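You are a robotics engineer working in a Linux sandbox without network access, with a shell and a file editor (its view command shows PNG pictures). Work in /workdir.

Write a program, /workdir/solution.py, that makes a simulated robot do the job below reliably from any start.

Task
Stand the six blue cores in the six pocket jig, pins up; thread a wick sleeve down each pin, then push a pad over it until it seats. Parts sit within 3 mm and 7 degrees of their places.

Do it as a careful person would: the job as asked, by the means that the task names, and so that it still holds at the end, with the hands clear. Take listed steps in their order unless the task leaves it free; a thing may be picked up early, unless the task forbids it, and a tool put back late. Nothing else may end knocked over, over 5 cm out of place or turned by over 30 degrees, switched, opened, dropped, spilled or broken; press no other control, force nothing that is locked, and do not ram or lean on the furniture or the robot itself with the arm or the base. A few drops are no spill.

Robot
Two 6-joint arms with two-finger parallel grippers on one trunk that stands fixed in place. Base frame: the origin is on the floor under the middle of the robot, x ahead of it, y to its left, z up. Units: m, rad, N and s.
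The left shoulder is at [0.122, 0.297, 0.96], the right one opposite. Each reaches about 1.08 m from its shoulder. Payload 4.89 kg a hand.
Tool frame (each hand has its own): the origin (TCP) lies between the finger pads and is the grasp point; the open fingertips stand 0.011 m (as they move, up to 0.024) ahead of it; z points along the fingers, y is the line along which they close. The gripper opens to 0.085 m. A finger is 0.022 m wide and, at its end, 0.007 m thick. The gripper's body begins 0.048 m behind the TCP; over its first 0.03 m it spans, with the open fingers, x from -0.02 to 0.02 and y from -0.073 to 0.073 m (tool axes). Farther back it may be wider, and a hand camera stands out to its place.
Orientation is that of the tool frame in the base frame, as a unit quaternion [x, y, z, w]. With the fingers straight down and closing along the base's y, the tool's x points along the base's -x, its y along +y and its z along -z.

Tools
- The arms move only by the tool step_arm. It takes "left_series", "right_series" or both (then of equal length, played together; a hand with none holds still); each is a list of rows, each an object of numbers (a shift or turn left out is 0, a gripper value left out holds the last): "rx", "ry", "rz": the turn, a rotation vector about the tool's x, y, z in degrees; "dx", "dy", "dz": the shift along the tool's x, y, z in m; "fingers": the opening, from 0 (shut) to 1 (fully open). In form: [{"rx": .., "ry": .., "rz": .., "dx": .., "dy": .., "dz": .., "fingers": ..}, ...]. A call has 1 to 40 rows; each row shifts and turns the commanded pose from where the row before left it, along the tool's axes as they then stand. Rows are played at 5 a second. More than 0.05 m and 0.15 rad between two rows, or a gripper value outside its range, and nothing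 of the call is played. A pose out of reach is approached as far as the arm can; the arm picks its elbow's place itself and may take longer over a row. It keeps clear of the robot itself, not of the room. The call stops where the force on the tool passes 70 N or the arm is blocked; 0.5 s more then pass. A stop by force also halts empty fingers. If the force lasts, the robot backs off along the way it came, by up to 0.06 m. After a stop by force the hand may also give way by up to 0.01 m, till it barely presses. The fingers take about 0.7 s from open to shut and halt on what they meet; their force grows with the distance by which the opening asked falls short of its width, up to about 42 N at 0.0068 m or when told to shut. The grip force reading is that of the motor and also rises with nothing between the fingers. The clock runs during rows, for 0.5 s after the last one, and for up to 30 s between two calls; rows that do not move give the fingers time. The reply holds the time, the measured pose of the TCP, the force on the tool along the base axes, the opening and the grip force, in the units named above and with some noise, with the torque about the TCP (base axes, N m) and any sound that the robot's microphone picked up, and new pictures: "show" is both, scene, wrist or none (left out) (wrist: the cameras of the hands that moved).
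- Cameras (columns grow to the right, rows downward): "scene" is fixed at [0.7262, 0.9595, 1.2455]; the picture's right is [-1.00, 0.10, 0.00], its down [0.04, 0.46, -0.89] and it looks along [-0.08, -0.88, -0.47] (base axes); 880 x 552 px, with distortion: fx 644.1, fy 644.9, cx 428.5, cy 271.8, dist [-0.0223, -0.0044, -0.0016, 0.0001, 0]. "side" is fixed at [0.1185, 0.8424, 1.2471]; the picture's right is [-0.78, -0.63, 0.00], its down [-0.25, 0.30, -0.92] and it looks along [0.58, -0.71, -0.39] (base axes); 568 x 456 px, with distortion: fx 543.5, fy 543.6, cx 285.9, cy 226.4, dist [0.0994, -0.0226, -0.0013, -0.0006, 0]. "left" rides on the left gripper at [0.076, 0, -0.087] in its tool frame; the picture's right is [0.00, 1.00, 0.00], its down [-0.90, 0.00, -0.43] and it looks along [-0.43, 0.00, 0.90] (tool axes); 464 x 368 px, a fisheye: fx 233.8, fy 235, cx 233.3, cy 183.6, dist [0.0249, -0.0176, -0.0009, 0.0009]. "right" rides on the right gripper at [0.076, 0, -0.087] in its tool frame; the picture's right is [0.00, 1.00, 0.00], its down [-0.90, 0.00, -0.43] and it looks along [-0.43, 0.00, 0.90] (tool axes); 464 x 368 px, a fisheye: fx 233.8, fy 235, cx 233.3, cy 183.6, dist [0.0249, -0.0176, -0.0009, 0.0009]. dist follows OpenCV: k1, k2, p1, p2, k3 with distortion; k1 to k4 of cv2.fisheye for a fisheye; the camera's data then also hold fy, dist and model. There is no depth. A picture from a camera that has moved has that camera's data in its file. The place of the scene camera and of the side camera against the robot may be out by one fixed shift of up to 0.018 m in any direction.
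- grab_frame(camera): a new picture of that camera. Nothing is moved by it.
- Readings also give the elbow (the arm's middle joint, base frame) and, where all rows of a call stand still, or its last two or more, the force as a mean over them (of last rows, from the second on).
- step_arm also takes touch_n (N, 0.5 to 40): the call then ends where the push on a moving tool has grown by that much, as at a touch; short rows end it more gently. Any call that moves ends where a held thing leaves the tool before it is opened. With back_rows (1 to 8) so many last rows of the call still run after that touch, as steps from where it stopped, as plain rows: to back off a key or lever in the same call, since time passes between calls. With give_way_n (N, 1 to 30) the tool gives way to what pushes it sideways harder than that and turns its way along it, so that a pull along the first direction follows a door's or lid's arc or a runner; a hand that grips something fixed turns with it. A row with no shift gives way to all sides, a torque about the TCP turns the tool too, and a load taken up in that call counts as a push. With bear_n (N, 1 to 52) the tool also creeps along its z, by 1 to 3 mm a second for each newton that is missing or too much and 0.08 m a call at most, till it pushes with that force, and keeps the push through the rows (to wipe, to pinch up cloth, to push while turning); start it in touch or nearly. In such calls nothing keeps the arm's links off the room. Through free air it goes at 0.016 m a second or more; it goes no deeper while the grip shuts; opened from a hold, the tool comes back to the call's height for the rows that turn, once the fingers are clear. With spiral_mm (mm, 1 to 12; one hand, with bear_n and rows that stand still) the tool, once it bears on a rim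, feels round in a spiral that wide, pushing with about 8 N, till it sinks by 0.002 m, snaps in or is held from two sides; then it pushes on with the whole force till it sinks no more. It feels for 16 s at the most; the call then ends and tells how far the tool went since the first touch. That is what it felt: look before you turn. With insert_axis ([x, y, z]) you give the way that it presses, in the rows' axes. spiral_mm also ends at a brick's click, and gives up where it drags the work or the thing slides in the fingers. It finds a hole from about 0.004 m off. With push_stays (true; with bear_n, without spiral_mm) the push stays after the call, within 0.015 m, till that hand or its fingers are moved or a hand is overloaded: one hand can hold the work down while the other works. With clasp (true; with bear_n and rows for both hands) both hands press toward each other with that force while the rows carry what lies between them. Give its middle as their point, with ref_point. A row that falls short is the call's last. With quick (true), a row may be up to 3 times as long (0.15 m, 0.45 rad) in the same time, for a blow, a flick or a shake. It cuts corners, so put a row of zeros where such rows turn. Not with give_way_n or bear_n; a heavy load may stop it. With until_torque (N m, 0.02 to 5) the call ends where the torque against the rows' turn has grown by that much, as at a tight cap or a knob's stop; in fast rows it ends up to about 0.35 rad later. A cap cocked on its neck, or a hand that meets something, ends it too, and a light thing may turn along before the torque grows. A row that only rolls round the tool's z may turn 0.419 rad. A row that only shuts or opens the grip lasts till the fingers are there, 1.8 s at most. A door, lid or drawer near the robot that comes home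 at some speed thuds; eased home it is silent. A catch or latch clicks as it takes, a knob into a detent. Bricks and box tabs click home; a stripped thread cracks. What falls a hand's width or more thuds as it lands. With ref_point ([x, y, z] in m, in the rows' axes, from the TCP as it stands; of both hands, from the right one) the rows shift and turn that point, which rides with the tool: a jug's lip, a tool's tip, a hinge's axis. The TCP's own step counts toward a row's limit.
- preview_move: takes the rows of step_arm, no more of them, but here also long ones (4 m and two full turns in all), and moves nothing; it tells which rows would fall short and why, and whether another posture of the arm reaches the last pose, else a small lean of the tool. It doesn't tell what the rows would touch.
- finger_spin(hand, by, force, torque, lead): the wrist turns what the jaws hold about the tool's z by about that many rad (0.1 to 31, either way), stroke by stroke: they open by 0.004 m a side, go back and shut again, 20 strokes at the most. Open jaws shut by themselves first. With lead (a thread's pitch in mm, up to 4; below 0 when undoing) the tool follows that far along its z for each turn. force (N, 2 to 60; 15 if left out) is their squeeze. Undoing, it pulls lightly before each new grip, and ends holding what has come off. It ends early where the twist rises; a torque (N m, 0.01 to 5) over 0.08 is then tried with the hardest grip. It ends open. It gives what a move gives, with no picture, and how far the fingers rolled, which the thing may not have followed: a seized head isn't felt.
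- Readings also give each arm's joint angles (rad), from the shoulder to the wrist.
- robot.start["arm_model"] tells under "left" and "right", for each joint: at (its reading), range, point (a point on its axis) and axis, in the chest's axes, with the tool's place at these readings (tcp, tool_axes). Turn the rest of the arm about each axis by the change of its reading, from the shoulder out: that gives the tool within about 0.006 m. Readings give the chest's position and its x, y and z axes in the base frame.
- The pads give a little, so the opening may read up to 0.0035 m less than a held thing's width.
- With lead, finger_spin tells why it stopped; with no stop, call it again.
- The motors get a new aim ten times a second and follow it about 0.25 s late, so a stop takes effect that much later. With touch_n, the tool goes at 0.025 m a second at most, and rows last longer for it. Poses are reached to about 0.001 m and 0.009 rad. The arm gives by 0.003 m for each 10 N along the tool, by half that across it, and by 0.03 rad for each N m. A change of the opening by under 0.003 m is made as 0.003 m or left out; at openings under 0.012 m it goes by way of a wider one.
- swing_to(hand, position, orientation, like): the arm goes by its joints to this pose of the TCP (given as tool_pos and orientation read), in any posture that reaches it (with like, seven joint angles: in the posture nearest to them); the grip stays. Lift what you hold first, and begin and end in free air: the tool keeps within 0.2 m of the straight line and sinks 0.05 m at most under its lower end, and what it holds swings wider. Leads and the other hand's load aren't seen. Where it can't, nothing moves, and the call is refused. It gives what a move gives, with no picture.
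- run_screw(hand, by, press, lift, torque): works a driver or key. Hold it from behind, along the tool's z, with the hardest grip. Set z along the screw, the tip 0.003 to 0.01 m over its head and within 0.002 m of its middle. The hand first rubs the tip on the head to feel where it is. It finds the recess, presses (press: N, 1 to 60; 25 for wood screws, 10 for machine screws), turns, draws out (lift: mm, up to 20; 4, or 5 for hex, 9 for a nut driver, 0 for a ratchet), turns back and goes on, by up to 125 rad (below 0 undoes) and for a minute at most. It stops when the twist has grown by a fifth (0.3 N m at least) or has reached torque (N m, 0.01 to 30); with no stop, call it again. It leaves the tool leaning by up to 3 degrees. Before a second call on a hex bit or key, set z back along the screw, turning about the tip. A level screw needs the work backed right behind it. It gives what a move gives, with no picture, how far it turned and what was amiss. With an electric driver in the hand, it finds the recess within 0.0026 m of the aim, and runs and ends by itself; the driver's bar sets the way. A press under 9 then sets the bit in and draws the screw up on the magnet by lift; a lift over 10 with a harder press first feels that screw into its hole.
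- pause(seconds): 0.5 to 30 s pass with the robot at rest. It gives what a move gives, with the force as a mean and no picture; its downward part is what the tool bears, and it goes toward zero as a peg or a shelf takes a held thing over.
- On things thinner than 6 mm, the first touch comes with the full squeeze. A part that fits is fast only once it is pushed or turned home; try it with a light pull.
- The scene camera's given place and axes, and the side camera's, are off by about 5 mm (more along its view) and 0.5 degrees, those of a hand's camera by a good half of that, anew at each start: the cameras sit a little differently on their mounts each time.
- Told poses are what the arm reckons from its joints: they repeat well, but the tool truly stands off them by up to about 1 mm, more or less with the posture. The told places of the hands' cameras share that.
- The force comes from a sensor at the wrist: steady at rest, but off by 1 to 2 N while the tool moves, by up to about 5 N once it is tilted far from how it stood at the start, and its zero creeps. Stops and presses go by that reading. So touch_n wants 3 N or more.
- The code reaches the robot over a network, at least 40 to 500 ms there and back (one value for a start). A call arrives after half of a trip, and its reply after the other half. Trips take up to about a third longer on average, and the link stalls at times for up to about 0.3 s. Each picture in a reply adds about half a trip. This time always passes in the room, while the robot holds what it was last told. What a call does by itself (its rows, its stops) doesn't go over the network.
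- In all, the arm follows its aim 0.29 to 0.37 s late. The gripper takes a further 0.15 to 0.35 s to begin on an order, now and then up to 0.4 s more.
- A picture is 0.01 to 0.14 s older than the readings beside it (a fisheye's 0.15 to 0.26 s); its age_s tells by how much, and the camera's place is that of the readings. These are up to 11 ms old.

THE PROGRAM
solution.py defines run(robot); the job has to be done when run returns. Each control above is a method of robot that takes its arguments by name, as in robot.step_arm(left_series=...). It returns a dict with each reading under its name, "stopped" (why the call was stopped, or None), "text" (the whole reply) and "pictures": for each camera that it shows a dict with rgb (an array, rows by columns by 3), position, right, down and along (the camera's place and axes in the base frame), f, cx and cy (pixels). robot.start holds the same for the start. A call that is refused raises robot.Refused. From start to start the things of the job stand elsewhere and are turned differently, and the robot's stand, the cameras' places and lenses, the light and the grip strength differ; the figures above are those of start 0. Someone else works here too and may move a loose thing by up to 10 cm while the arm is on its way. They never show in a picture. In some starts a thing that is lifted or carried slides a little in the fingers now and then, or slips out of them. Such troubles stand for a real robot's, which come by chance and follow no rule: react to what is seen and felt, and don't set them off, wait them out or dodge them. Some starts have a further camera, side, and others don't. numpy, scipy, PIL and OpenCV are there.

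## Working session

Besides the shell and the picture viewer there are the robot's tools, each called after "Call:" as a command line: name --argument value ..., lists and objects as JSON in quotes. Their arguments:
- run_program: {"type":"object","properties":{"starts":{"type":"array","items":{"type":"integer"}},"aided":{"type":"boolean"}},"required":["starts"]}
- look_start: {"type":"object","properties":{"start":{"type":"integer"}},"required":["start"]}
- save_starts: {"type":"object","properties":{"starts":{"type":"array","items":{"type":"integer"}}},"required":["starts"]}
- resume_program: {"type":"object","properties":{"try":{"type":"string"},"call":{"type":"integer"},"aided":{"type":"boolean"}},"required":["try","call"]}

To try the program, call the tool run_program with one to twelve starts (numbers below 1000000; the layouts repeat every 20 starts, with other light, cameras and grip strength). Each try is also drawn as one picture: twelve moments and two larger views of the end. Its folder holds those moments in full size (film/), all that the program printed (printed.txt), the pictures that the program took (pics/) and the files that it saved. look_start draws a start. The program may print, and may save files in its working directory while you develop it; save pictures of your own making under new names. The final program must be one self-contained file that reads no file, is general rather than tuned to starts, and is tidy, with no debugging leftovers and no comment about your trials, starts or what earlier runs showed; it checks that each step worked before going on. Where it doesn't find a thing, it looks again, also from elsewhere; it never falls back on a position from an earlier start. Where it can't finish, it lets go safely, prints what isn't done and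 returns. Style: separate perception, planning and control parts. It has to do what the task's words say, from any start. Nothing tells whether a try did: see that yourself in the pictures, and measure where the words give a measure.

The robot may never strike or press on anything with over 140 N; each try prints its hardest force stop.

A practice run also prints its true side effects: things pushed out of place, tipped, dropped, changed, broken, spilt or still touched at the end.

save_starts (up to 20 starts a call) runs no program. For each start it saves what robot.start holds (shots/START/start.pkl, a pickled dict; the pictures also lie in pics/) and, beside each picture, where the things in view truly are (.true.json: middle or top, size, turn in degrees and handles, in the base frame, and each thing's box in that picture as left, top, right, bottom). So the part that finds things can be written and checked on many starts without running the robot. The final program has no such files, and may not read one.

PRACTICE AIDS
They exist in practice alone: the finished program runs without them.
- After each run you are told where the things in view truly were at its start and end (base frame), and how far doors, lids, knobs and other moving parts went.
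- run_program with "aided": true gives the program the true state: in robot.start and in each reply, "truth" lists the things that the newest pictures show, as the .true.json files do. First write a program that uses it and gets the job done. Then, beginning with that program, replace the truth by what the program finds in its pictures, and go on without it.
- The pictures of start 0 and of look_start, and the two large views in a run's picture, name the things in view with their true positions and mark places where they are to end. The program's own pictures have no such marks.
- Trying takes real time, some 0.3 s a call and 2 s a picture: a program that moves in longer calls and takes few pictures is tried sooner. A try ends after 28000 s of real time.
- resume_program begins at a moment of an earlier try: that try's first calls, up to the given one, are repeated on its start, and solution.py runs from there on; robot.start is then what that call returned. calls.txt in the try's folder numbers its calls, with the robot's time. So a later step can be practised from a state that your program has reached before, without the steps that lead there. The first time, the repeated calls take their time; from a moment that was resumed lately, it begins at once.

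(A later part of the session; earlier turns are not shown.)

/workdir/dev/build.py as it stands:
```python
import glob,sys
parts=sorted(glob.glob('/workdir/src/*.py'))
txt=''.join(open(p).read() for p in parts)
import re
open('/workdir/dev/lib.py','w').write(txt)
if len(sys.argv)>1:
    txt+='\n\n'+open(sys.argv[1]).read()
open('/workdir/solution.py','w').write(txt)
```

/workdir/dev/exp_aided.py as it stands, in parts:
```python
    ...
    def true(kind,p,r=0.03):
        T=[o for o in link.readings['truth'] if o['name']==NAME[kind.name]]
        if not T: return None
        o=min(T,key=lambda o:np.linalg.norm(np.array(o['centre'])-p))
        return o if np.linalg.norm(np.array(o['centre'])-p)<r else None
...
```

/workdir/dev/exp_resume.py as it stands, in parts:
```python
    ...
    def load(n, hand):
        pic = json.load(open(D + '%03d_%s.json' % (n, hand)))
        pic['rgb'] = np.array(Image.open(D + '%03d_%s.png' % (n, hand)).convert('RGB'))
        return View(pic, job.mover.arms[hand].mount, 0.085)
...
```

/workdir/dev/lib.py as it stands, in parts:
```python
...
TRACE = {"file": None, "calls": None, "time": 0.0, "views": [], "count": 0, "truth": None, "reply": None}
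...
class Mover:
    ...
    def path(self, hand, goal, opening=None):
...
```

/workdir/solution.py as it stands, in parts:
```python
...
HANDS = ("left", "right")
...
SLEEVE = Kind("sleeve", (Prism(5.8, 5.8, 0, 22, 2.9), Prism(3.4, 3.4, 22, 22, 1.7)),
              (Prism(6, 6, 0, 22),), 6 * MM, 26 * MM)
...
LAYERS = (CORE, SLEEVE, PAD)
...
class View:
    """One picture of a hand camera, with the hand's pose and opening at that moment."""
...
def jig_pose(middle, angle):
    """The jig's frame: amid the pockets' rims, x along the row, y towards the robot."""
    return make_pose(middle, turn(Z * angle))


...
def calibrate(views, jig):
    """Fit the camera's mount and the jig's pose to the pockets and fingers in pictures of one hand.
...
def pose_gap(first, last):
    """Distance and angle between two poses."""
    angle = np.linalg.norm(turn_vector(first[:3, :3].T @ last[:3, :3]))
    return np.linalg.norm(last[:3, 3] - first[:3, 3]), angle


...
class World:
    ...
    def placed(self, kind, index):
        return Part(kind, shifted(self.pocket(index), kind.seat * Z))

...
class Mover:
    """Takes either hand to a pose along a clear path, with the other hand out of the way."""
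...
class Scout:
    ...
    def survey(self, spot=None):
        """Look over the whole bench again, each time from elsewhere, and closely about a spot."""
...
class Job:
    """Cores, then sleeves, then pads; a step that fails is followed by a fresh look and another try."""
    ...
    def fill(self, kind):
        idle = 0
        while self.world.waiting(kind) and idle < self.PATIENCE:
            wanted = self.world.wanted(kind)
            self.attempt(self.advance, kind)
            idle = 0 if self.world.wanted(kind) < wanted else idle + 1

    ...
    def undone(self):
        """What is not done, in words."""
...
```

View /tmp/m1.png

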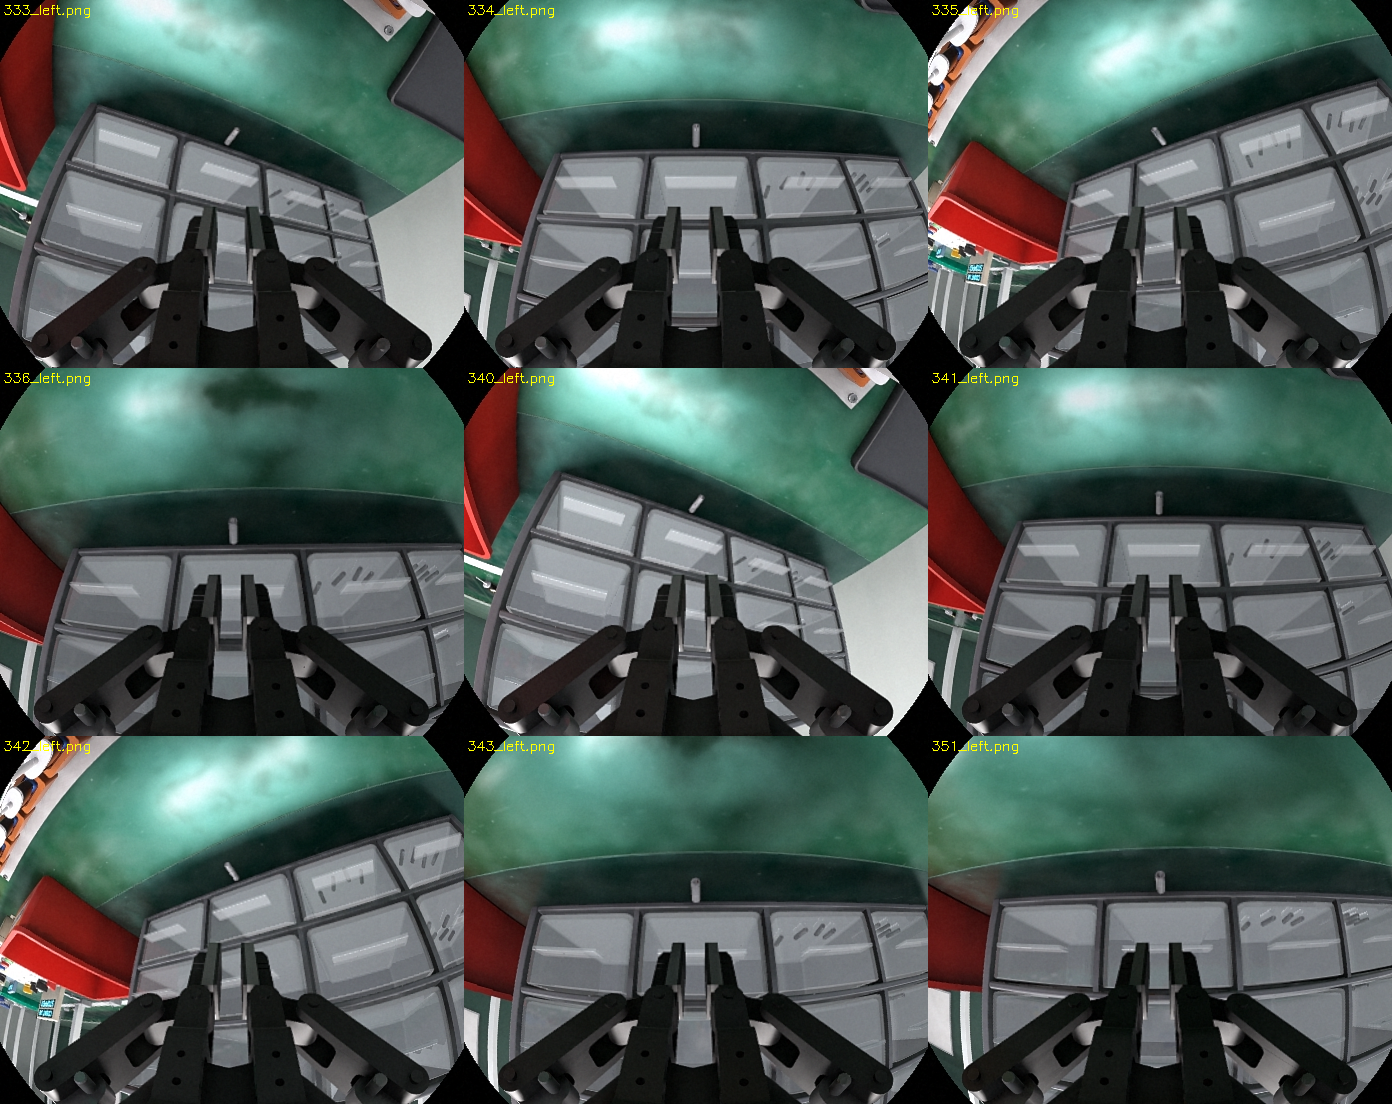

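```bash
cd /workdir; python3 - <<'EOF'
import json,glob,os
for j in sorted(glob.glob('runs/029_start620/pics/*_left.json'))[:8]+sorted(glob.glob('runs/029_start620/pics/*_right.json'))[:7]:
    d=json.load(open(j));print(os.path.basename(j),d['position'],d['along'])
EOF
sed -n 255,320p runs/029_start620/calls.txt | cut -c1-14 | tr '\n' ';'; cat src/16_measure.py; sed -n 1,290p src/14_find.py
```

```text
000_left.json [0.4329, 0.5099, 1.1601] [0.4312, -0.0003, -0.9023]
002_left.json [0.5582, 0.2194, 1.0762] [0.7144, 0.0029, -0.6998]
004_left.json [0.8148, 0.0971, 0.9538] [0.1501, 0.407, -0.901]
005_left.json [0.804, 0.1577, 0.9631] [0.2654, 0.001, -0.9641]
007_left.json [0.694, 0.1583, 0.8959] [0.8427, -0.0017, -0.5384]
008_left.json [0.8162, 0.2174, 0.9537] [0.1503, -0.4031, -0.9027]
010_left.json [0.749, 0.1299, 1.0257] [0.2681, -0.0017, -0.9634]
012_left.json [0.748, 0.3087, 1.027] [0.2633, 0.0033, -0.9646]
000_right.json [0.4732, -0.1072, 1.1981] [0.4315, 0.0015, -0.9022]
017_right.json [0.8073, 0.0123, 0.9389] [0.196, 0.5432, -0.8164]
019_right.json [0.7462, 0.0991, 0.9409] [0.5858, 0.0047, -0.8104]
020_right.json [0.6956, 0.1002, 0.895] [0.8444, -0.0015, -0.5357]
022_right.json [0.7478, -0.0396, 1.0252] [0.2705, 0.0026, -0.9627]
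023_right.json [0.7483, -0.2184, 1.0267] [0.262, -0.0021, -0.965]
025_right.json [0.7475, -0.3791, 1.0251] [0.2695, 0.0013, -0.963]
255 850.9 s st;256 852.2 s st;257 853.6 s st;258 855.6 s st;259 858.0 s st;260 861.9 s st;261 867.3 s st;262 871.3 s st;263 875.2 s st;264 877.0 s st;265 879.4 s st;266 881.7 s st;267 883.9 s st;268 888.2 s st;269 894.0 s st;270 896.4 s st;271 898.6 s st;272 907.5 s st;273 911.6 s st;274 915.0 s st;275 918.4 s st;276 922.8 s st;277 926.8 s st;278 928.0 s st;279 929.5 s st;280 931.9 s st;281 936.3 s st;282 937.6 s st;283 938.8 s st;284 941.6 s st;285 944.3 s st;286 946.5 s st;287 948.7 s st;288 952.5 s st;289 954.5 s st;290 955.4 s st;291 956.3 s st;292 959.9 s st;293 962.0 s st;294 964.2 s st;295 968.1 s st;296 970.3 s st;297 971.2 s st;298 972.0 s st;299 975.8 s st;300 977.9 s st;301 980.1 s st;302 984.3 s st;303 986.6 s st;304 987.5 s st;305 988.4 s st;306 992.2 s st;307 994.4 s st;308 996.6 s st;309 1000.4 s s;310 1004.4 s s;311 1005.6 s s;312 1006.9 s s;313 1008.2 s s;314 1011.9 s s;315 1014.1 s s;316 1016.2 s s;317 1019.1 s s;318 1023.0 s s;319 1024.1 s s;320 1025.4 s s;

def stack_looks(layers):
    """What shows of a pocket with that many parts in place, in the pocket's frame."""
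    if layers == 0:
        return POCKET.looks
    shown = [(POCKET.looks[:1], 0.0), (CORE.looks[1:], CORE.seat),
             (SLEEVE.looks[:1], SLEEVE.seat), (PAD.looks[:1], PAD.seat)]
    return [solid.shifted(height * Z) for solids, height in shown[:layers + 1] for solid in solids]


def locate_jig(view, jig, layers):
    """The jig's pose as this very picture has it, given how many parts each pocket holds."""
    solids = [solid.shifted(offset * X) for offset, count in zip(pocket_offsets(), layers)
              if count is not None for solid in stack_looks(count)]
    return refine(solids, [view], jig, motions(0, 0.8 * MM * np.eye(3)))


def locate_pin(view, pocket, layers):
    """The pocket's frame, moved onto the pin of the core that stands in it."""
    return refine(stack_looks(layers)[2:], [view], pocket, motions(pocket[:3, 3], 0.6 * MM * np.eye(3)[:2], [0.02 * Z]))


def measure_held(view, load):
    """The pose of a part in the fingers, and the share of its edges found.

    One picture does not tell depth: a part that shows well out of place is taken to have slid along the
    fingers, any other to be off across the line of sight. A pad's roll about its bore is left out.
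    """
    tool, start = view.tool, view.tool @ load.pose
    looks, rolls = (SQUEEZED_PAD, (0, 7, -7, 14, -14)) if load.kind is PAD else (load.kind.looks, [0])
    across, closing, along = tool[:3, :3].T
    pivot = apply(tool, (fingertip(view.opening) - 8 * MM) * Z)
    trials = []
    for roll in (make_pose(0, turn(Z * angle)) for angle in np.radians(rolls)):
        trials.append((roll, *best_shift(looks, [view], start @ roll, np.outer(np.arange(-4, 14, 0.5) * MM, along))))
    roll, slid, _ = max(trials, key=lambda trial: trial[-1])
    steady, support = refine(looks, [view], start @ roll, motions(pivot, 0.6 * MM * tool[:3, :3].T, [0.01 * closing]))
    sliding = motions(pivot, (2 * MM * along, 0.3 * MM * across, 0.6 * MM * closing), [0.02 * closing])
    slid, slid_support = refine(looks, [view], slid, sliding)
    slide, sight = (slid - start)[:3, 3], unit(pivot - view.eye)
    TRACE["held"] = np.array([support, slid_support, slide @ along / MM, np.degrees(np.arcsin(roll[1, 0]))])
    far = abs(slide @ along) > 2.2 * MM
    if slid_support > support + (0.0 if far else 0.12):
        steady, support = slid if far and slide @ along > 0 else shifted(slid, -(slide @ sight) * sight), slid_support
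    return inverse(tool) @ steady @ inverse(roll), support


def fit_seated(kind, views, pocket):
    """The pose of a core or pad in a pocket, where it may stand too high or turned, and its share of edges."""
    looks, yaws = (CORE.looks[1:], (0, 180)) if kind is CORE else (PAD.looks[:1], range(0, 180, 10))
    shifts = grid(16 * MM * Z, pocket[:3, 0], 2 * Z, 2 * MM, 8.5 * MM, 0.5 * MM).reshape(-1, 3)
    trials = [best_shift(looks, views, pocket @ make_pose(kind.seat * Z, turn(Z * np.radians(yaw))), shifts)
              for yaw in yaws]
    return max((refine(looks, views, pose, motions(pose[:3, 3], (0.7 * MM * X, 0.7 * MM * Y, 2 * MM * Z), [0.08 * Z]))
                for pose, _ in sorted(trials, key=second, reverse=True)[:3]), key=second)


def pad_yaw(view, pocket, height):
    """By how much a pad with its foot at that height is turned against its pocket, from a steep view."""
    trials = [best_shift(LIT_PAD_TOP, [view], pocket @ make_pose(height * Z, turn(Z * np.radians(yaw))),
                         square(2.5 * MM, MM / 2)) for yaw in range(0, 180, 6)]
    pose, support = max((refine(LIT_PAD_TOP, [view], pose, level_motions(Part(PAD, pose), 1.5 * MM, 0.1))
                         for pose, _ in sorted(trials, key=second, reverse=True)[:3]), key=second)
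    trace("  pad top", support)
    yaw = signed_angle(pocket[:3, 0], pose[:3, 0], Z)
    return (yaw + np.pi / 2) % np.pi - np.pi / 2 if support > CLEAR_FIT else None


def sleeve_share(view, pocket):
    """Near 1 if the stem over a pocket has edges as far apart as a sleeve's, near 0 if as a bare pin's."""
    step = MM / 4
    across = unit(np.cross(Z, view.eye - pocket[:3, 3]))
    patch = view.sample(grid(apply(pocket, 38 * MM * Z), across, Z, 6 * MM, 8 * MM, step))
    light = patch.sum(axis=-1, keepdims=True) + 30
    hues = np.dstack([patch / light, 0.1 * np.log(light)])
    edges = np.median(np.linalg.norm(np.gradient(hues, axis=1), axis=-1), axis=0)
    middles = len(edges) // 2 + np.arange(-6, 7)
    wide, narrow = (np.minimum(edges[middles - half], edges[middles + half]).max()
                    for half in (round(3.2 * MM / step), round(1.3 * MM / step)))
    return wide / max(wide + narrow, 1e-9)


def greenness(rgb):
    return rgb[..., 1] - rgb[..., 0]


def paleness(rgb):
    red, green, blue = np.moveaxis(rgb, -1, 0)
    neutral = (blue > 0.75 * red) & (blue < 1.25 * green) & (green > 110)
    return np.clip((red / np.maximum(green, 1) - 0.85) / 0.09, 0, 1) * neutral


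def thinness(rgb):
    """High on small pale things in a map of the bench; long bright edges along its rows are left out."""
    ridges = cv2.morphologyEx(rgb[..., 0], cv2.MORPH_TOPHAT, np.ones((7, 7)))
    ridges = cv2.morphologyEx(ridges, cv2.MORPH_TOPHAT, np.ones((1, 23)))
    return np.minimum(ridges / 80, 1) * (rgb[..., 0] > 0.8 * rgb.max(axis=-1))


def blueness(rgb):
    return np.float32((rgb[..., 2] > 1.15 * rgb[..., 1] + 8) & (rgb[..., 2] > rgb[..., 0] + 35))


# How a part shows from above: its colour, the size of that patch, the colour's least share, the spacing.
SIGNATURES = {CORE: (blueness, 15 * MM, 0.3, 20 * MM), SLEEVE: (thinness, 4 * MM, 0.3, 14 * MM),
              PAD: (paleness, 21 * MM, 0.55, 27 * MM)}
# Pitch and roll, in degrees, of a part that rests on a floor, and of one that leans on something.
FLAT_ATTITUDES = {CORE: [(86, 0), (86, 180), (86, 90), (86, -90), (0, 0)],
                  SLEEVE: [(90, 0), (0, 0)], PAD: [(90, 0), (0, 0)]}
LEANING_ATTITUDES = {CORE: [*itertools.product((73, 87, 101), range(0, 360, 30)),
                            *itertools.product((28, 43, 58, 116), range(0, 360, 90))],
                     SLEEVE: [(65, 0), (115, 0), (40, 0), (140, 0)],
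                     PAD: [(75, 0), (105, 0), (90, 20), (90, -20), (90, 45), (90, -45), (90, 90), (55, 0), (125, 0)]}
FAINT_FIT, CLEAR_FIT = 0.3, 0.38      # shares of a model's edges that suggest a part, and that show it


class Overhead:
    """The bench from above, pieced together from pictures at one height; 'screens' are boxes that hide it."""

    def __init__(self, views, jig, screens, height, step=1.5 * MM):
        (x0, x1), (y0, y1) = SURVEYED
        self.step, self.bench = step, jig[2, 3] - POCKET_HEIGHT
        self.frame = jig @ make_pose([(x0 + x1) / 2, (y0 + y1) / 2, height - POCKET_HEIGHT])
        self.points = apply(self.frame, grid(0, X, Y, (x1 - x0) / 2, (y1 - y0) / 2, step))
        self.on_bench = (apply(inverse(jig), self.points)[..., :2] < np.array(BENCH_TOP)[:, 1] - 6 * MM).all(axis=-1)
        self.layers = []
        for view in views:
            pixels = view.project(self.points)
            steepness = unit(view.eye - self.points)[..., 2]
            weight = np.float32(view.at(pixels, view.clear) * steepness * (steepness > 0.55))
            eye = apply(inverse(self.frame), view.eye)
            for frame, low, high in screens:
                corners = apply(inverse(self.frame) @ frame, list(itertools.product(*zip(low, high))))
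                corners[:, 2] = np.clip(corners[:, 2], -height, 0.9 * eye[2])
                shadow = eye + (corners - eye) * (eye[2] / (eye[2] - corners[:, 2]))[:, None]
                cells = np.rint((shadow[:, :2] + [(x1 - x0) / 2, (y1 - y0) / 2]) / step).astype(np.int32)
                cv2.fillConvexPoly(weight, cv2.convexHull(cells), 0)
            self.layers.append((view.at(pixels), weight))
        self.weight = sum(weight for _, weight in self.layers)

    def mean(self, measure, size):
        """The measure, averaged over the pictures and over squares of that size; and how well each is seen."""
        window = (2 * round(size / self.step / 2) + 1,) * 2
        total = cv2.blur(sum(measure(rgb) * weight for rgb, weight in self.layers), window)
        weight = cv2.blur(self.weight, window)
        return total / np.maximum(weight, 1e-3), weight

    def spots(self, measure, size, least, apart):
        """Middles of the patches of about that size where the measure is high, the highest first."""
        share, weight = self.mean(measure, size)
        share = cv2.GaussianBlur(share * np.minimum(weight / 0.5, 1), (0, 0), size / self.step / 3) * self.on_bench
        while share.max() > least:
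            spot = self.points.reshape(-1, 3)[share.argmax()]
            share[np.linalg.norm(self.points - spot, axis=-1) < apart] = 0
            yield spot

    def find_holder(self, views, kind, sign):
        """The rack, which is greener than the bench (sign 1), or the tray, which is less so (sign -1)."""
        green, weight = self.mean(greenness, 0)
        image = sign * (green - np.median(green[weight > 0.3])) * (weight > 0.3)
        half = kind.bulk[0].high[:2]
        patch = grid(0, X, Y, 0.16, 0.16, 2 * self.step)
        best = (8.0, None)
        for angle in np.radians(np.arange(0, 180, 3)):
            beyond = (np.abs(patch @ turn(Z * angle))[..., :2] - half).max(axis=-1)
            inside, around = (beyond < 0) & (beyond > -0.02), (beyond > 0) & (beyond < 0.012)
            template = np.float32(inside / inside.sum() - around / around.sum())
            score = cv2.filter2D(np.float32(image[::2, ::2]), -1, template, borderType=cv2.BORDER_CONSTANT)
            if score.max() > best[0]:
                middle = self.points[::2, ::2].reshape(-1, 3)[score.argmax()]
                best = (score.max(), make_pose([*middle[:2], self.bench], self.frame[:3, :3] @ turn(Z * angle)))
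        if best[1] is None:
            return None
        near = best_views(views, best[1][:3, 3])
        swings = [best[1] @ make_pose(0, turn(Z * angle)) for angle in np.radians(np.arange(-4, 4.1, 1))]
        pose, _ = max((best_shift(kind.looks, near, pose, square(6 * MM, 1.5 * MM)) for pose in swings), key=second)
        pose, support = refine(kind.looks, near, pose, motions(pose[:3, 3], (5 * MM * X, 5 * MM * Y), [0.05 * Z]))
        trace("holder", kind.name, best[0], support)
        return Part(kind, pose) if support > 0.2 else None


def second(pair):
    return pair[1]


def best_views(views, point, count=3):
    """The nearest views that show the surroundings of a point."""
    around = point + square(0.015, 0.015)
    showing = [view for view in views if view.shows(around).all() and unit(view.eye - point)[2] > 0.2]
    return sorted(showing, key=lambda view: np.linalg.norm(view.eye - point))[:count]


def resting_pose(kind, rotation, anchor, spot, floor):
    """A part in this attitude on a floor at that height, with its anchor point over the spot."""
    lowest = min(0, *((solid.vertices @ rotation[2]).min() for solid in kind.looks))
    return make_pose([*(spot - rotation @ anchor)[:2], floor - lowest], rotation)


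def level_motions(part, shift, swing):
    return motions(part.middle, shift * np.eye(3)[:2], [swing * Z])


def free_motions(part, shift, swing):
    return motions(part.middle, shift * np.eye(3), swing * np.eye(3))


def anchor_of(kind):
    """The point of a part by which its colour gives it away."""
    return (CELL.low + CELL.high) / 2 if kind is CORE else kind.length / 2 * Z


def looks_white(sleeve, views):
    """Whether a sleeve's place shows white and not green: an empty hole of the rack has much the same edges."""
    colours = np.array([view.sample(apply(sleeve.pose, np.outer(np.linspace(10, 20, 6) * MM, Z))) for view in views])
    return np.median(greenness(colours) / np.maximum(colours[..., 1], 1)) < 0.33


def blue_overlap(core, views):
    """From 0 to 1, how well a core's cell covers the blue about it: its edges alone hardly tell its two sides apart."""
    shared = total = 0.0
    for view in views:
        middle = apply(core.pose, anchor_of(CORE))
        right = unit(np.cross(view.pose[:3, 1], middle - view.eye))
        patch = grid(middle, right, unit(np.cross(middle - view.eye, right)), 19 * MM, 19 * MM, MM).reshape(-1, 3)
        eye, local = (apply(inverse(core.pose), points) for points in (view.eye, patch))
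        blue, cell = blueness(view.sample(patch)) > 0, CELL.hides(2 * local - eye, eye)
        if eye[2] > CELL.high[2]:
            cell &= ~np.any([solid.hides(2 * local - eye, eye) for solid in CORE.looks[1:3]], axis=0)
        shared, total = shared + (blue & cell).sum(), total + (blue | cell).sum()
    return shared / max(total, 1)


def stands_out(sleeve, views):
    """From 0 to 1, how much brighter a sleeve's place is than what lies beside it and beyond its ends."""
    line, leads = apply(sleeve.pose, np.outer(np.linspace(0, SLEEVE.length, 7), Z)), []
    for view in views:
        sight = unit(sleeve.middle - view.eye)
        side = 5.5 * MM * unit(np.cross(sleeve.pose[:3, 2], sight))
        beyond, spread = np.cross(sight, side), np.outer([-0.3, 0, 0.3], side)
        inner = line[1:-1]
        patches = inner, inner + side, inner - side, line[0] - beyond + spread, line[-1] + beyond + spread
        inside, *around = (np.median(view.sample(patch)[..., 0]) for patch in patches)
        leads.append(inside - np.mean(sorted(around)[-2:]))
    return np.clip(np.median(leads) / 70, 0, 1)


def resting_trials(kind, views, spot, floor, attitudes):
    """The few poses about a spot, in these attitudes (pitch and roll), that fit the pictures best."""
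    if kind is CORE:
        yaws, shifts = range(0, 360, 6), square(3 * MM, 1.5 * MM)
    else:
        yaws, shifts = range(0, 180, 10), square(8 * MM, 2 * MM if kind is PAD else MM)
    trials = []
    for (pitch, roll), yaw in itertools.product(attitudes, yaws):
        if kind is not SLEEVE or pitch or not yaw:
            rotation = turn(Z * np.radians(yaw)) @ turn(X * np.radians(pitch)) @ turn(Z * np.radians(roll))
            pose = resting_pose(kind, rotation, anchor_of(kind), spot, floor)
            trials.append(best_shift(kind.looks, views, pose, shifts, 1.4))
    trials = (Part(kind, pose) for pose, _ in sorted(trials, key=second, reverse=True))
    return list(itertools.islice((trial for trial in trials if kind is not SLEEVE or looks_white(trial, views)), 4))


def colour_credit(part, views):
    """By what to multiply the share of a loose part's edges found, for how well the colours there suit it."""
    if part.kind is CORE:
        return 0.85 + 0.25 * blue_overlap(part, views)
    return stands_out(part, views) if part.kind is SLEEVE and not part.upright else 1.0


def fit_loose(kind, views, spot, floor, close=False):
    """The likeliest pose of a loose part about a spot, and the share of its edges found there.

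    It is taken to rest flat on the floor unless a clearly different pose fits clearly better.
    """
    def fitted(trials, freedom):
        fits = (refine(kind.looks, views, trial.pose, freedom(trial, 4 * MM, 0.14)) for trial in trials)
        return [(pose, support * colour_credit(Part(kind, pose), views)) for pose, support in fits]

    def like_flat(pose):
        rise = (Part(kind, pose).middle - Part(kind, flat).middle)[2]
        return abs(rise) < 3 * MM and np.abs(np.abs(pose[2, :3]) - np.abs(flat[2, :3])).max() < 0.1

    trials = resting_trials(kind, views, spot, floor, FLAT_ATTITUDES[kind])
    if not trials:
        return make_pose(spot), 0.0
    flat, support = max(fitted(trials, level_motions), key=second)
    fits = fitted([Part(kind, flat), *trials], free_motions)
    support = max([support] + [share for pose, share in fits if like_flat(pose)])
    if close and (kind is PAD or support < CLEAR_FIT + 0.03):
        fits += fitted(resting_trials(kind, views, spot, floor, LEANING_ATTITUDES[kind]), free_motions)
    free = max(fits, key=second)
    TRACE["fit"] = np.array([support, free[1], np.degrees(pose_gap(flat, free[0])[1]), (Part(kind, free[0]).middle - Part(kind, flat).middle)[2] * 1000])
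    return free if free[1] > support + 0.045 else (flat, support)


def looks_of(part):
    return RACKED_SLEEVE if part.kind is SLEEVE and part.upright else part.kind.looks


def refit(part, views, search):
    """A loose part's pose, corrected by a small level shift, and the share of its edges found."""
    pose, _ = best_shift(looks_of(part), views, part.pose, square(search, MM / 2))
    return refine(looks_of(part), views, pose, level_motions(Part(part.kind, pose), 1.5 * MM, 0.03))


def recheck(part, view):
    """A loose part's pose, corrected across the line of sight of one picture, and the share of its edges found."""
    sight = unit(part.middle - view.eye)
    right = unit(np.cross(view.pose[:3, 1], sight))
    down = np.cross(sight, right)
    shifts = grid(0, right, down, 2.5 * MM, 2.5 * MM, MM / 2).reshape(-1, 3)
    pose, _ = best_shift(looks_of(part), [view], part.pose, shifts)
    return refine(looks_of(part), [view], pose, motions(part.middle, (MM * right, MM * down), [0.03 * Z]))


def fit_closely(part, views, floor):
    """The pose of a loose part as close pictures have it, and the share of its edges found."""
    pose, support = fit_loose(part.kind, views, apply(part.pose, anchor_of(part.kind)), floor, close=True)
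    if part.kind is CORE:
        pose = max((pose, pose @ HALF_TURN), key=lambda side: blue_overlap(Part(CORE, side), views))
    elif part.kind is SLEEVE and part.upright:
        # One that stands in a hole of the rack has much the same edges as if it stood on top of it.
        to_beat = FAINT_FIT if Part(SLEEVE, pose).upright else support
        unmoved, share = refit(part, views, 4 * MM)
        if share > to_beat and looks_white(Part(SLEEVE, unmoved), views):
            return unmoved, share
    return pose, support


def find_racked(views, rack):
    """The sleeves that stand in the rack."""
    found = []
    for hole in RACK_HOLES:
        sleeve = Part(SLEEVE, rack.pose @ make_pose(hole))
        near = best_views(views, sleeve.middle)
        if near:
            sleeve.pose, support = refit(sleeve, near, 4 * MM)
            trace("  racked", support, looks_white(sleeve, near))
            if support > FAINT_FIT and looks_white(sleeve, near):
                found.append(sleeve)
    return found


def former_spots(kind, parts, views):
    """Where parts of this kind lay before; for cores only as far as blue still shows there."""
    for part in parts:
        if part.kind is kind and (kind is not CORE or blue_overlap(part, best_views(views, part.middle)) > 0.3):
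            yield apply(part.pose, anchor_of(kind))


def find_loose(kind, sources, views, floor_under, known):
    """Parts of one kind at the spots that the sources name, the likeliest first; 'known' things are left out."""
    fits = []
    for source in sources:
        spots = (spot for spot in source if all(part.distance([*spot[:2], part.middle[2]]) > 5 * MM for part in known))
        for spot in itertools.islice(spots, 20):
            near = best_views(views, spot)
            if near:
                fits.append(fit_loose(kind, near, spot, floor_under(spot)))
                trace("  spot", kind.name, spot * 1000, TRACE["fit"])
    found = []
    for pose, support in sorted(fits, key=second, reverse=True):
        part = Part(kind, pose)
        new = all(other.distance(part.middle) > 2 * MM for other in [*known, *found])
        if new and (support > FAINT_FIT or kind is CORE):
            found.append(part)
    return found
```

Call:
save_starts --starts '[620]'

```text
shots/620: start.pkl, pics/000_scene.true.json, pics/000_right.true.json, pics/000_left.true.json, pics/000_side.true.json
```

```bash
cd /workdir; cat > dev/exp_resume.py <<'EOF'
def resumed(robot, run, start, cal, guess, layers):
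    import pickle, json
    from PIL import Image
    TRACE['file'] = open('trace.txt', 'w')
    D = '/workdir/runs/%s/pics/' % run
    st = pickle.load(open('/workdir/shots/%d/start.pkl' % start, 'rb'))
    now = dict(robot.start)
    class Fake:
        Refused = robot.Refused
        start = st
        step_arm = staticmethod(lambda **k: robot.step_arm(**k))
    job = Job(Fake())
    job.mover.arms['left'].link.readings.update(now)
    def load(n, hand):
        pic = json.load(open(D + '%03d_%s.json' % (n, hand)))
        pic['rgb'] = np.array(Image.open(D + '%03d_%s.png' % (n, hand)).convert('RGB'))
        return View(pic, job.mover.arms[hand].mount, 0.085)
    jig, jigs = jig_pose(guess, np.pi / 2), []
    for hand, numbers in zip(HANDS, cal):
        jigs.append(calibrate([load(n, hand) for n in numbers], jig))
    mean = np.mean(jigs, axis=0)
    W = job.world
    W.jig = jig_pose(mean[:3, 3], np.arctan2(mean[1, 0], mean[0, 0]))
    for i in range(6):
        W.stacks[i] = [replace(W.placed(k, i), inspected=True) for k in LAYERS[:layers[i]]]
    job.mover.active = min(HANDS, key=lambda h: -pose_gap(job.mover.arms[h].pose, Mover.PARKED[h])[0])
    return job


def dump(job):
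    import pickle
    pickle.dump(dict(views=TRACE['views'], cal={h: (a.mount.nominal, a.mount.correction, job.world.jig) for h, a in job.mover.arms.items()}), open('log.pkl', 'wb'))

EOF
cat dev/exp_resume.py > dev/exp_r620.py; cat >> dev/exp_r620.py <<'EOF'

def run(robot):
    import traceback
    job = resumed(robot, '029_start620', 620, ((4, 5, 7, 8), (17, 19, 20)), [0.84, 0.16, 0.786], [2, 2, 2, 1, 2, 2])
    job.PATIENCE = 4
    try:
        job.scout.survey(np.array([1.0, 0.267, 0.763]))
        job.fill(SLEEVE)
        print(list(job.undone()))
    except Exception:
        print(traceback.format_exc()[-900:])
    dump(job)
EOF
cp solution.py old/solution_B.py; cd dev; python3 build.py exp_r620.py
```

```text
(no output)
```

Call:
resume_program --try "029_start620" --call 275 --aided true

```text
start 620: the program ran to its end; ended at 997 s after 24 calls; force stops 0; side effects: none; picture: runs/031_start620/film.png
truly, at the start (base frame, m): blue core middle [0.725, 0.467, 0.773], turned 110.0 degrees; blue core middle [0.74, 0.413, 0.773], turned 106.0 degrees; blue core middle [0.756, 0.359, 0.773], turned 100.0 degrees; blue core middle [0.816, 0.493, 0.773], turned -75.0 degrees; blue core middle [0.831, 0.439, 0.773], turned -80.0 degrees; blue core middle [0.847, 0.385, 0.773], turned -72.0 degrees; bored pad middle [0.751, 0.014, 0.769], turned -89.0 degrees; bored pad middle [0.681, -0.107, 0.769], turned -91.0 degrees; bored pad middle [0.76, -0.051, 0.769], turned 137.0 degrees; bored pad middle [0.801, -0.196, 0.769], turned 148.0 degrees; bored pad middle [0.701, -0.039, 0.769], turned 87.0 degrees; bored pad middle [0.826, -0.036, 0.769], turned 32.0 degrees; shallow core tray middle [0.786, 0.426, 0.767], turned -74.0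 degrees; sample stand middle [0.845, -0.104, 0.806], turned -90.0 degrees
truly, at the end (base frame, m): blue core middle [0.84, 0.232, 0.806], turned -90.0 degrees; long wick sleeve middle [0.84, 0.184, 0.823], turned -78.0 degrees; blue core middle [0.84, 0.136, 0.806], turned -90.0 degrees; long wick sleeve middle [0.84, 0.088, 0.823], turned -77.0 degrees; blue core middle [0.84, 0.04, 0.806], turned -90.0 degrees; long wick sleeve middle [0.84, 0.039, 0.823], turned -79.0 degrees; blue core middle [0.84, 0.28, 0.806], turned -90.0 degrees; long wick sleeve middle [0.84, 0.28, 0.823], turned -82.0 degrees; blue core middle [0.84, 0.184, 0.806], turned -90.0 degrees; long wick sleeve middle [0.84, 0.232, 0.823], turned -79.0 degrees; blue core middle [0.84, 0.088, 0.806], turned -90.0 degrees; bored pad middle [0.751, 0.014, 0.769], turned -89.0 degrees; bored pad middle [0.681, -0.107, 0.769], turned -91.0 degrees; bored pad middle [0.76, -0.051, 0.769], turned 137.0 degrees; bored pad middle [0.801, -0.196, 0.769], turned 148.0 degrees; bored pad middle [0.701, -0.039, 0.769], turned 87.0 degrees
truly, parts that move: middle right parts cabinet drawer slides from 0 (shut) to 125 (open) mm: 0 at the start, 0 to 0 on the way, 0 at the end; top right parts cabinet drawer slides from 0 (shut) to 125 (open) mm: 0 at the start, 0 to 0 on the way, 0 at the end; top third parts cabinet drawer slides from 0 (shut) to 125 (open) mm: 0 at the start, 0 to 0 on the way, 0 at the end; top second parts cabinet drawer slides from 0 (shut) to 125 (open) mm: 0 at the start, 0 to 0 on the way, 0 at the end; top left parts cabinet drawer slides from 0 (shut) to 125 (open) mm: 0 at the start, 0 to 0 on the way, 0 at the end; middle left parts cabinet drawer slides from 0 (shut) to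 125 (open) mm: 0 at the start, 0 to 0 on the way, 0 at the end; belt start key slides from 0 (shut) to 5 (open) mm: -0 at the start, -0 to -0 on the way, -0 at the end; belt stop key slides from 0 (shut) to 5 (open) mm: -0 at the start, -0 to -0 on the way, -0 at the end
['pocket 1 has no pad', 'pocket 2 has no pad', 'pocket 3 has no pad', 'pocket 4 has no pad', 'pocket 5 has no pad', 'pocket 6 has no pad']
```

```bash
cd /workdir; cut -c1-200 runs/031_start620/trace.txt | grep -v "spot pad\|racked"; cut -c1-170 runs/031_start620/moves.txt | tail -16
```

```text
0.0 #0 calibrate 822 [1.99 0.84 1.26] [-0.02 -0.12  0.15] [839.73 159.6  786.22] 90.01 shift 0.59
0.0 #0 calibrate 615 [1.79 1.12 1.97] [-0.2  -0.12  0.23] [839.51 160.86 786.39] 89.99 shift 0.44
955.5 #11 holder rack 93.78 0.76
955.5 #11 holder tray 40.3 0.6
955.5 #11 stock sleeve [ 92.63 129.66  16.  ]
955.5 #11 stock pad [-288.31   89.21    8.73]
955.5 #11 stock pad [-210.48   79.28    8.73]
955.5 #11 stock pad [-145.49   88.57   11.92]
955.5 #11 stock pad [-197.86  138.83    8.73]
955.5 #11 stock pad [-265.93  158.69    8.73]
955.5 #11 stock pad [-354.74   38.63    8.73]
973.5 #15   inspect sleeve True 3 0.53 T:[ 0.6  0.1 -0.3] yaw -84/97 tilt 0/0 [ 0.35  0.37  7.18 -0.41]
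973.5 #15 transfer sleeve left 3 [ 92.66 130.21  16.  ] tool z [ 0.  0. -1.] x [-1.  0.  0.] 6.0 16.0 [0. 0. 0.]
978.0 #16   confirm 0.52 [-0.71 -0.08 -0.36] T:[1.3 0.2 0.1] yaw -84/97 tilt 0/0
981.9 #17   down [-0.2  -0.02  0.67]
987.0 #20   held [ 0.33  0.49 -1.98  0.  ] [-0.97 -0.08 -0.72] 5.6 T:[ 0.5  0.5 -0.4] yaw -83/90 tilt 1/0
987.0 #20   jig 0.5 [ 0.41 -0.64  0.04]
987.0 #20   pin 0.54 [ 0.56 -0.61  0.04]
991.4 #21   insert [-0.29 -0.13  0.42] [0.3, 1.5, -0.2] 5.6
996.9 #24   seated sleeve 3 0.83 [0. 0. 0.] T:[ 0.4 -0.2 -0.3] yaw -78/90 tilt 0/0
9 951.1 right 26 [] {'show': 'wrist'} [808.3 -39.2 926.6] [0.2, 0.2, -0.2] 0.0416 0.1  []
10 953.4 right 7 [] {'show': 'wrist'} [ 807.4 -219.2  925.9] [0.5, 0.6, -0.6] 0.0416 0.1  []
11 955.5 right 6 [] {'show': 'wrist'} [ 809.9 -379.4  927.1] [0.5, 0.5, -0.9] 0.0416 0.1  []
12 962.8 right 14 [] {} [ 450.3 -620.4 1049.5] [0.6, 0.3, -0.9] 0.0416 0.0  []
13 966.9 left 17 [] {'show': 'wrist'} [715.9 274.3 843.3] [0.7, 0.2, -0.6] 0.016 0.1  []
14 970.2 left 12 [] {'show': 'wrist'} [733.6 253.  843.3] [0.3, -0.1, 0.2] 0.016 0.2  []
15 973.5 left 12 [] {'show': 'wrist'} [718.5 231.  843.3] [0.3, 0.0, 1.2] 0.016 0.0  []
16 978.0 left 12 [16.0] {'show': 'wrist'} [709.2 252.7 839.6] [0.5, 0.7, -0.1] 0.016 0.1  []
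17 981.9 left 16 [] {'touch_n': 6} [708.5 252.8 800.6] [0.3, 0.5, -0.3] 0.016 0.0  []
18 983.2 left 1 [0.0] {} [708.5 252.8 800.6] [0.3, 0.7, 0.1] 0.0056 21.9  []
19 984.6 left 4 [] {} [708.5 253.  839.9] [0.6, 1.4, -1.1] 0.0056 21.8  []
20 987.0 left 7 [] {'show': 'wrist'} [839.2 184.6 897.3] [-0.2, 1.0, -0.8] 0.0056 22.2  []
21 991.4 left 18 [] {'touch_n': 3} [839.  183.5 850.9] [0.3, 1.5, -0.2] 0.0056 22.1  []
22 992.7 left 1 [16.0] {} [839.  183.6 850.8] [0.4, 1.7, 0.1] 0.016 0.0  []
23 994.1 left 4 [] {} [839.  183.5 895.7] [0.4, 1.0, 0.0] 0.016 0.0  []
24 996.9 left 9 [] {'show': 'wrist'} [856.2 184.8 880.3] [1.4, -2.3, 0.0] 0.016 0.0  []
```

Call:
resume_program --try "029_start620" --call 287 --aided true

```text
start 620: the program ran to its end; ended at 1033 s after 29 calls; force stops 0; side effects: none; picture: runs/032_start620/film.png
truly, at the start (base frame, m): blue core middle [0.725, 0.467, 0.773], turned 110.0 degrees; blue core middle [0.74, 0.413, 0.773], turned 106.0 degrees; blue core middle [0.756, 0.359, 0.773], turned 100.0 degrees; blue core middle [0.816, 0.493, 0.773], turned -75.0 degrees; blue core middle [0.831, 0.439, 0.773], turned -80.0 degrees; blue core middle [0.847, 0.385, 0.773], turned -72.0 degrees; bored pad middle [0.751, 0.014, 0.769], turned -89.0 degrees; bored pad middle [0.681, -0.107, 0.769], turned -91.0 degrees; bored pad middle [0.76, -0.051, 0.769], turned 137.0 degrees; bored pad middle [0.801, -0.196, 0.769], turned 148.0 degrees; bored pad middle [0.701, -0.039, 0.769], turned 87.0 degrees; bored pad middle [0.826, -0.036, 0.769], turned 32.0 degrees; shallow core tray middle [0.786, 0.426, 0.767], turned -74.0 degrees; sample stand middle [0.845, -0.104, 0.806], turned -90.0 degrees
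truly, at the end (base frame, m): blue core middle [0.84, 0.232, 0.806], turned -90.0 degrees; long wick sleeve middle [0.84, 0.135, 0.823], turned -81.0 degrees; blue core middle [0.84, 0.136, 0.806], turned -90.0 degrees; long wick sleeve middle [0.84, 0.088, 0.823], turned -77.0 degrees; blue core middle [0.84, 0.04, 0.806], turned -90.0 degrees; long wick sleeve middle [0.84, 0.039, 0.823], turned -79.0 degrees; blue core middle [0.84, 0.28, 0.806], turned -90.0 degrees; long wick sleeve middle [0.84, 0.28, 0.823], turned -82.0 degrees; blue core middle [0.84, 0.184, 0.806], turned -90.0 degrees; long wick sleeve middle [0.84, 0.232, 0.823], turned -79.0 degrees; blue core middle [0.84, 0.088, 0.806], turned -90.0 degrees; long wick sleeve middle [1.032, 0.268, 0.763], turned -91.0 degrees; bored pad middle [0.751, 0.014, 0.769], turned -89.0 degrees; bored pad middle [0.681, -0.107, 0.769], turned -91.0 degrees; bored pad middle [0.76, -0.051, 0.769], turned 137.0 degrees; bored pad middle [0.801, -0.196, 0.769], turned 148.0 degrees
Setback: the fingers did not get a good hold of a sleeve.
Setback: the fingers did not get a good hold of a sleeve.
['pocket 1 has no pad', 'pocket 2 has no pad', 'pocket 3 has no pad', 'pocket 4 has no sleeve, no pad', 'pocket 5 has no pad', 'pocket 6 has no pad']
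```

```bash
cd /workdir; cut -c1-200 runs/032_start620/trace.txt | grep -v "spot pad\|racked\|stock pad"; cut -c1-200 runs/032_start620/moves.txt | tail -16; cat src/31_hand.py; python3 - <<'EOF'
import json,glob
for f in glob.glob('shots/620/pics/*.true.json'):
    for o in json.load(open(f)):
        if 'cabinet' in o['name'] or 'bin' in o['name']: print(f[-20:],o)
EOF
```

```text
0.0 #0 calibrate 822 [1.99 0.84 1.26] [-0.02 -0.12  0.15] [839.73 159.6  786.22] 90.01 shift 0.59
0.0 #0 calibrate 615 [1.79 1.12 1.97] [-0.2  -0.12  0.23] [839.51 160.86 786.39] 89.99 shift 0.44
982.7 #11 holder rack 91.7 0.76
982.7 #11 holder tray 38.25 0.59
982.7 #11   spot sleeve [833.12 316.73 774.3 ] [ 0.05  0.05 22.87 -2.86]
982.7 #11   spot sleeve [1023.62  273.23  774.3 ] [0.74 0.74 1.69 0.85]
982.7 #11   spot sleeve [836.12   4.73 774.3 ] [0.   0.   4.1  1.83]
982.7 #11   spot sleeve [636.62 429.23 774.3 ] [ 0.31  0.31  0.23 -0.37]
982.7 #11   spot sleeve [1031.12  267.23  764.3 ] [0.74 0.74 1.69 0.85]
1001.5 #15   inspect sleeve True 3 0.73 T:[-0.3  0.9 -0.2] yaw -91/89 tilt 90/90 [0.73 0.73 0.81 0.79]
1001.5 #15 stock sleeve [ 106.89 -192.65    2.88]
1001.5 #15 transfer sleeve left None [ 106.89 -192.65    2.88] tool z [ 0.5  -0.01 -0.87] x [-0.87  0.01 -0.5 ] 6.0 11.0 [0. 0. 0.]
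1005.2 #16   confirm 0.73 [0.11 0.38 0.12] T:[-0.4  0.6 -0.3] yaw -91/89 tilt 90/90
1007.3 #17   down [ 0.31 -0.17 34.84]
1009.0 #19 SETBACK the fingers did not get a good hold of a sleeve
1016.8 #22   inspect sleeve True 3 0.71 T:[-0.4  1.2 -0.2] yaw -91/90 tilt 90/90 [0.71 0.71 0.74 1.65]
1016.8 #22 transfer sleeve left None [ 106.61 -192.73    2.88] tool z [ 0.64 -0.   -0.77] x [-0.77  0.   -0.64] 6.0 11.0 [0. 0. 0.]
1020.6 #23   confirm 0.71 [-0.01  0.35 -0.03] T:[-0.3  0.9 -0.1] yaw -91/90 tilt 90/90
1022.8 #24   down [-0.34 -0.56 31.71]
1024.6 #26 SETBACK the fingers did not get a good hold of a sleeve
1032.6 #29   inspect sleeve True 3 0.69 T:[-0.5  0.6 -0.2] yaw -91/88 tilt 90/90 [0.69 0.69 1.85 0.84]
14 999.4 left 6 [] {'show': 'wrist'} [1002.9  267.7  869. ] [0.4, -1.3, 0.0] 0.016 0.1  []
15 1001.5 left 6 [] {'show': 'wrist'} [981.4 294.5 898.2] [0.8, -0.5, 1.0] 0.016 0.0  []
16 1005.2 left 11 [11.0] {'show': 'wrist'} [1016.7  267.2  828. ] [0.4, -1.0, -0.2] 0.0109 0.0  []
17 1007.3 left 16 [] {'touch_n': 6} [1017.2  267.5  822.4] [-0.7, -1.1, 0.7] 0.0109 0.0 stopped in row 7 (left hand): the force on the tool changed by as much []
18 1008.1 left 1 [11.0] {} [1017.4  267.6  822.5] [-0.3, -1.2, 0.4] 0.0109 0.0  []
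19 1009.0 left 1 [] {} [1017.2  267.6  827.4] [0.1, -1.4, -1.1] 0.0109 0.1  []
20 1012.5 left 11 [] {'show': 'wrist'} [981.2 240.5 898.3] [0.2, -0.6, -0.7] 0.0109 0.0  []
21 1014.6 left 6 [] {'show': 'wrist'} [1003.   268.5  869.8] [0.3, -1.7, -0.3] 0.0109 0.0  []
22 1016.8 left 6 [] {'show': 'wrist'} [981.7 294.3 898.3] [0.3, -1.2, 0.9] 0.0109 0.0  []
23 1020.6 left 11 [11.0] {'show': 'wrist'} [1014.2  267.2  826.4] [0.3, -1.3, -0.2] 0.0109 0.0  []
24 1022.8 left 16 [] {'touch_n': 6} [1013.8  266.7  818.3] [-0.6, -1.9, 1.2] 0.0109 0.0 stopped in row 8 (left hand): the force on the tool changed by as much []
25 1023.7 left 1 [11.0] {} [1014.   266.7  818.5] [1.1, -2.0, 1.1] 0.0109 0.0  []
26 1024.6 left 1 [] {} [1014.1  266.8  825.9] [0.5, -1.2, -0.1] 0.0109 0.0  []
27 1028.3 left 12 [] {'show': 'wrist'} [981.8 240.  899.6] [0.6, -0.3, -0.7] 0.0109 0.1  []
28 1030.5 left 6 [] {'show': 'wrist'} [1003.4  268.2  868.9] [0.7, -1.2, 0.0] 0.0109 0.0  []
29 1032.6 left 6 [] {'show': 'wrist'} [981.9 293.5 898.6] [0.2, -0.8, 1.2] 0.0109 0.0  []

HOUSING_BOXES = 4
FINGER_WIDTH = 0.022


def fingertip(opening):
    """How far the fingertips stand ahead of the TCP."""
    return -0.028 + 0.91 * np.sqrt(0.05715 ** 2 - (opening / 2 - 0.0047) ** 2)


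def hand_boxes(opening):
    """The gripper as boxes in the tool frame: fingers, links, palm, then the housings."""
    half, tip = opening / 2, fingertip(opening)
    boxes = []
    for side in (-1, 1):
        for x, inner, outer, back, front in (
                (0.011, half, half + 0.007, tip - 0.007, tip),
                (0.011, half, half + 0.0135, tip - 0.040, tip - 0.007),
                (0.014, half, half + 0.034, tip - 0.055, tip - 0.040),
                (0.019, min(half, 0.012), max(0.055, half + 0.033), -0.055, tip - 0.055),
                (0.019, 0.0, max(0.067, half + 0.030), -0.095, -0.055)):
            y = sorted((side * inner, side * outer))
            boxes.append(((-x, y[0], back), (x, y[1], front)))
    boxes.append(((-0.02, -0.025, -0.095), (0.02, 0.025, -0.048)))
    boxes.append(((-0.034, -0.034, -0.242), (0.034, 0.034, -0.097)))
    boxes.append(((-0.055, -0.017, -0.120), (-0.028, 0.017, -0.083)))
    boxes.append(((0.062, -0.017, -0.114), (0.096, 0.017, -0.083)))
    return np.array(boxes)


def box_points(low, high, step):
    """Points on the surface of a box."""
    ticks = [np.linspace(a, b, 1 + max(1, int(np.ceil((b - a) / step)))) for a, b in zip(low, high)]
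    points = np.stack(np.meshgrid(*ticks, indexing="ij"), -1).reshape(-1, 3)
    return points[((points == low) | (points == high)).any(axis=1)]
Traceback (most recent call last):
  File "<stdin>", line 4, in <module>
TypeError: string indices must be integers, not 'str'
```

```bash
cd /workdir; python3 - <<'EOF'
import json,glob,pickle
d=json.load(open('shots/620/pics/000_scene.true.json'))
print(type(d), list(d)[:5] if isinstance(d,dict) else '')
seen={}
for n in list(range(20))+[620]:
  for f in glob.glob('shots/%d/pics/*.true.json'%n):
    d=json.load(open(f)); T=d['things'] if isinstance(d,dict) and 'things' in d else d
    for o in (T if isinstance(T,list) else []):
        if any(w in o['name'] for w in('cabinet','bin','key','stop')): seen.setdefault((n,o['name']),o)
for k in sorted(seen):
    if k[0] in (0,620,1): print(k,{a:b for a,b in seen[k].items() if a not in('name','box')})
print(sorted({k[1] for k in seen}))
EOF
```

```text
<class 'dict'> ['time_s', 'things']
(1, 'belt start key') {'centre': [0.89, -0.272, 0.825], 'handles': [[0.89, -0.272, 0.83]], 'moves': 'slides', 'axis': [0.0, 0.0, -1.0], 'now': -0.0, 'shut_open': [0.0, 0.005]}
(1, 'belt stop key') {'centre': [0.89, -0.335, 0.825], 'handles': [[0.89, -0.335, 0.83]], 'moves': 'slides', 'axis': [0.0, 0.0, -1.0], 'now': -0.0, 'shut_open': [0.0, 0.005]}
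['belt start key', 'belt stop key', 'reject bin']
```

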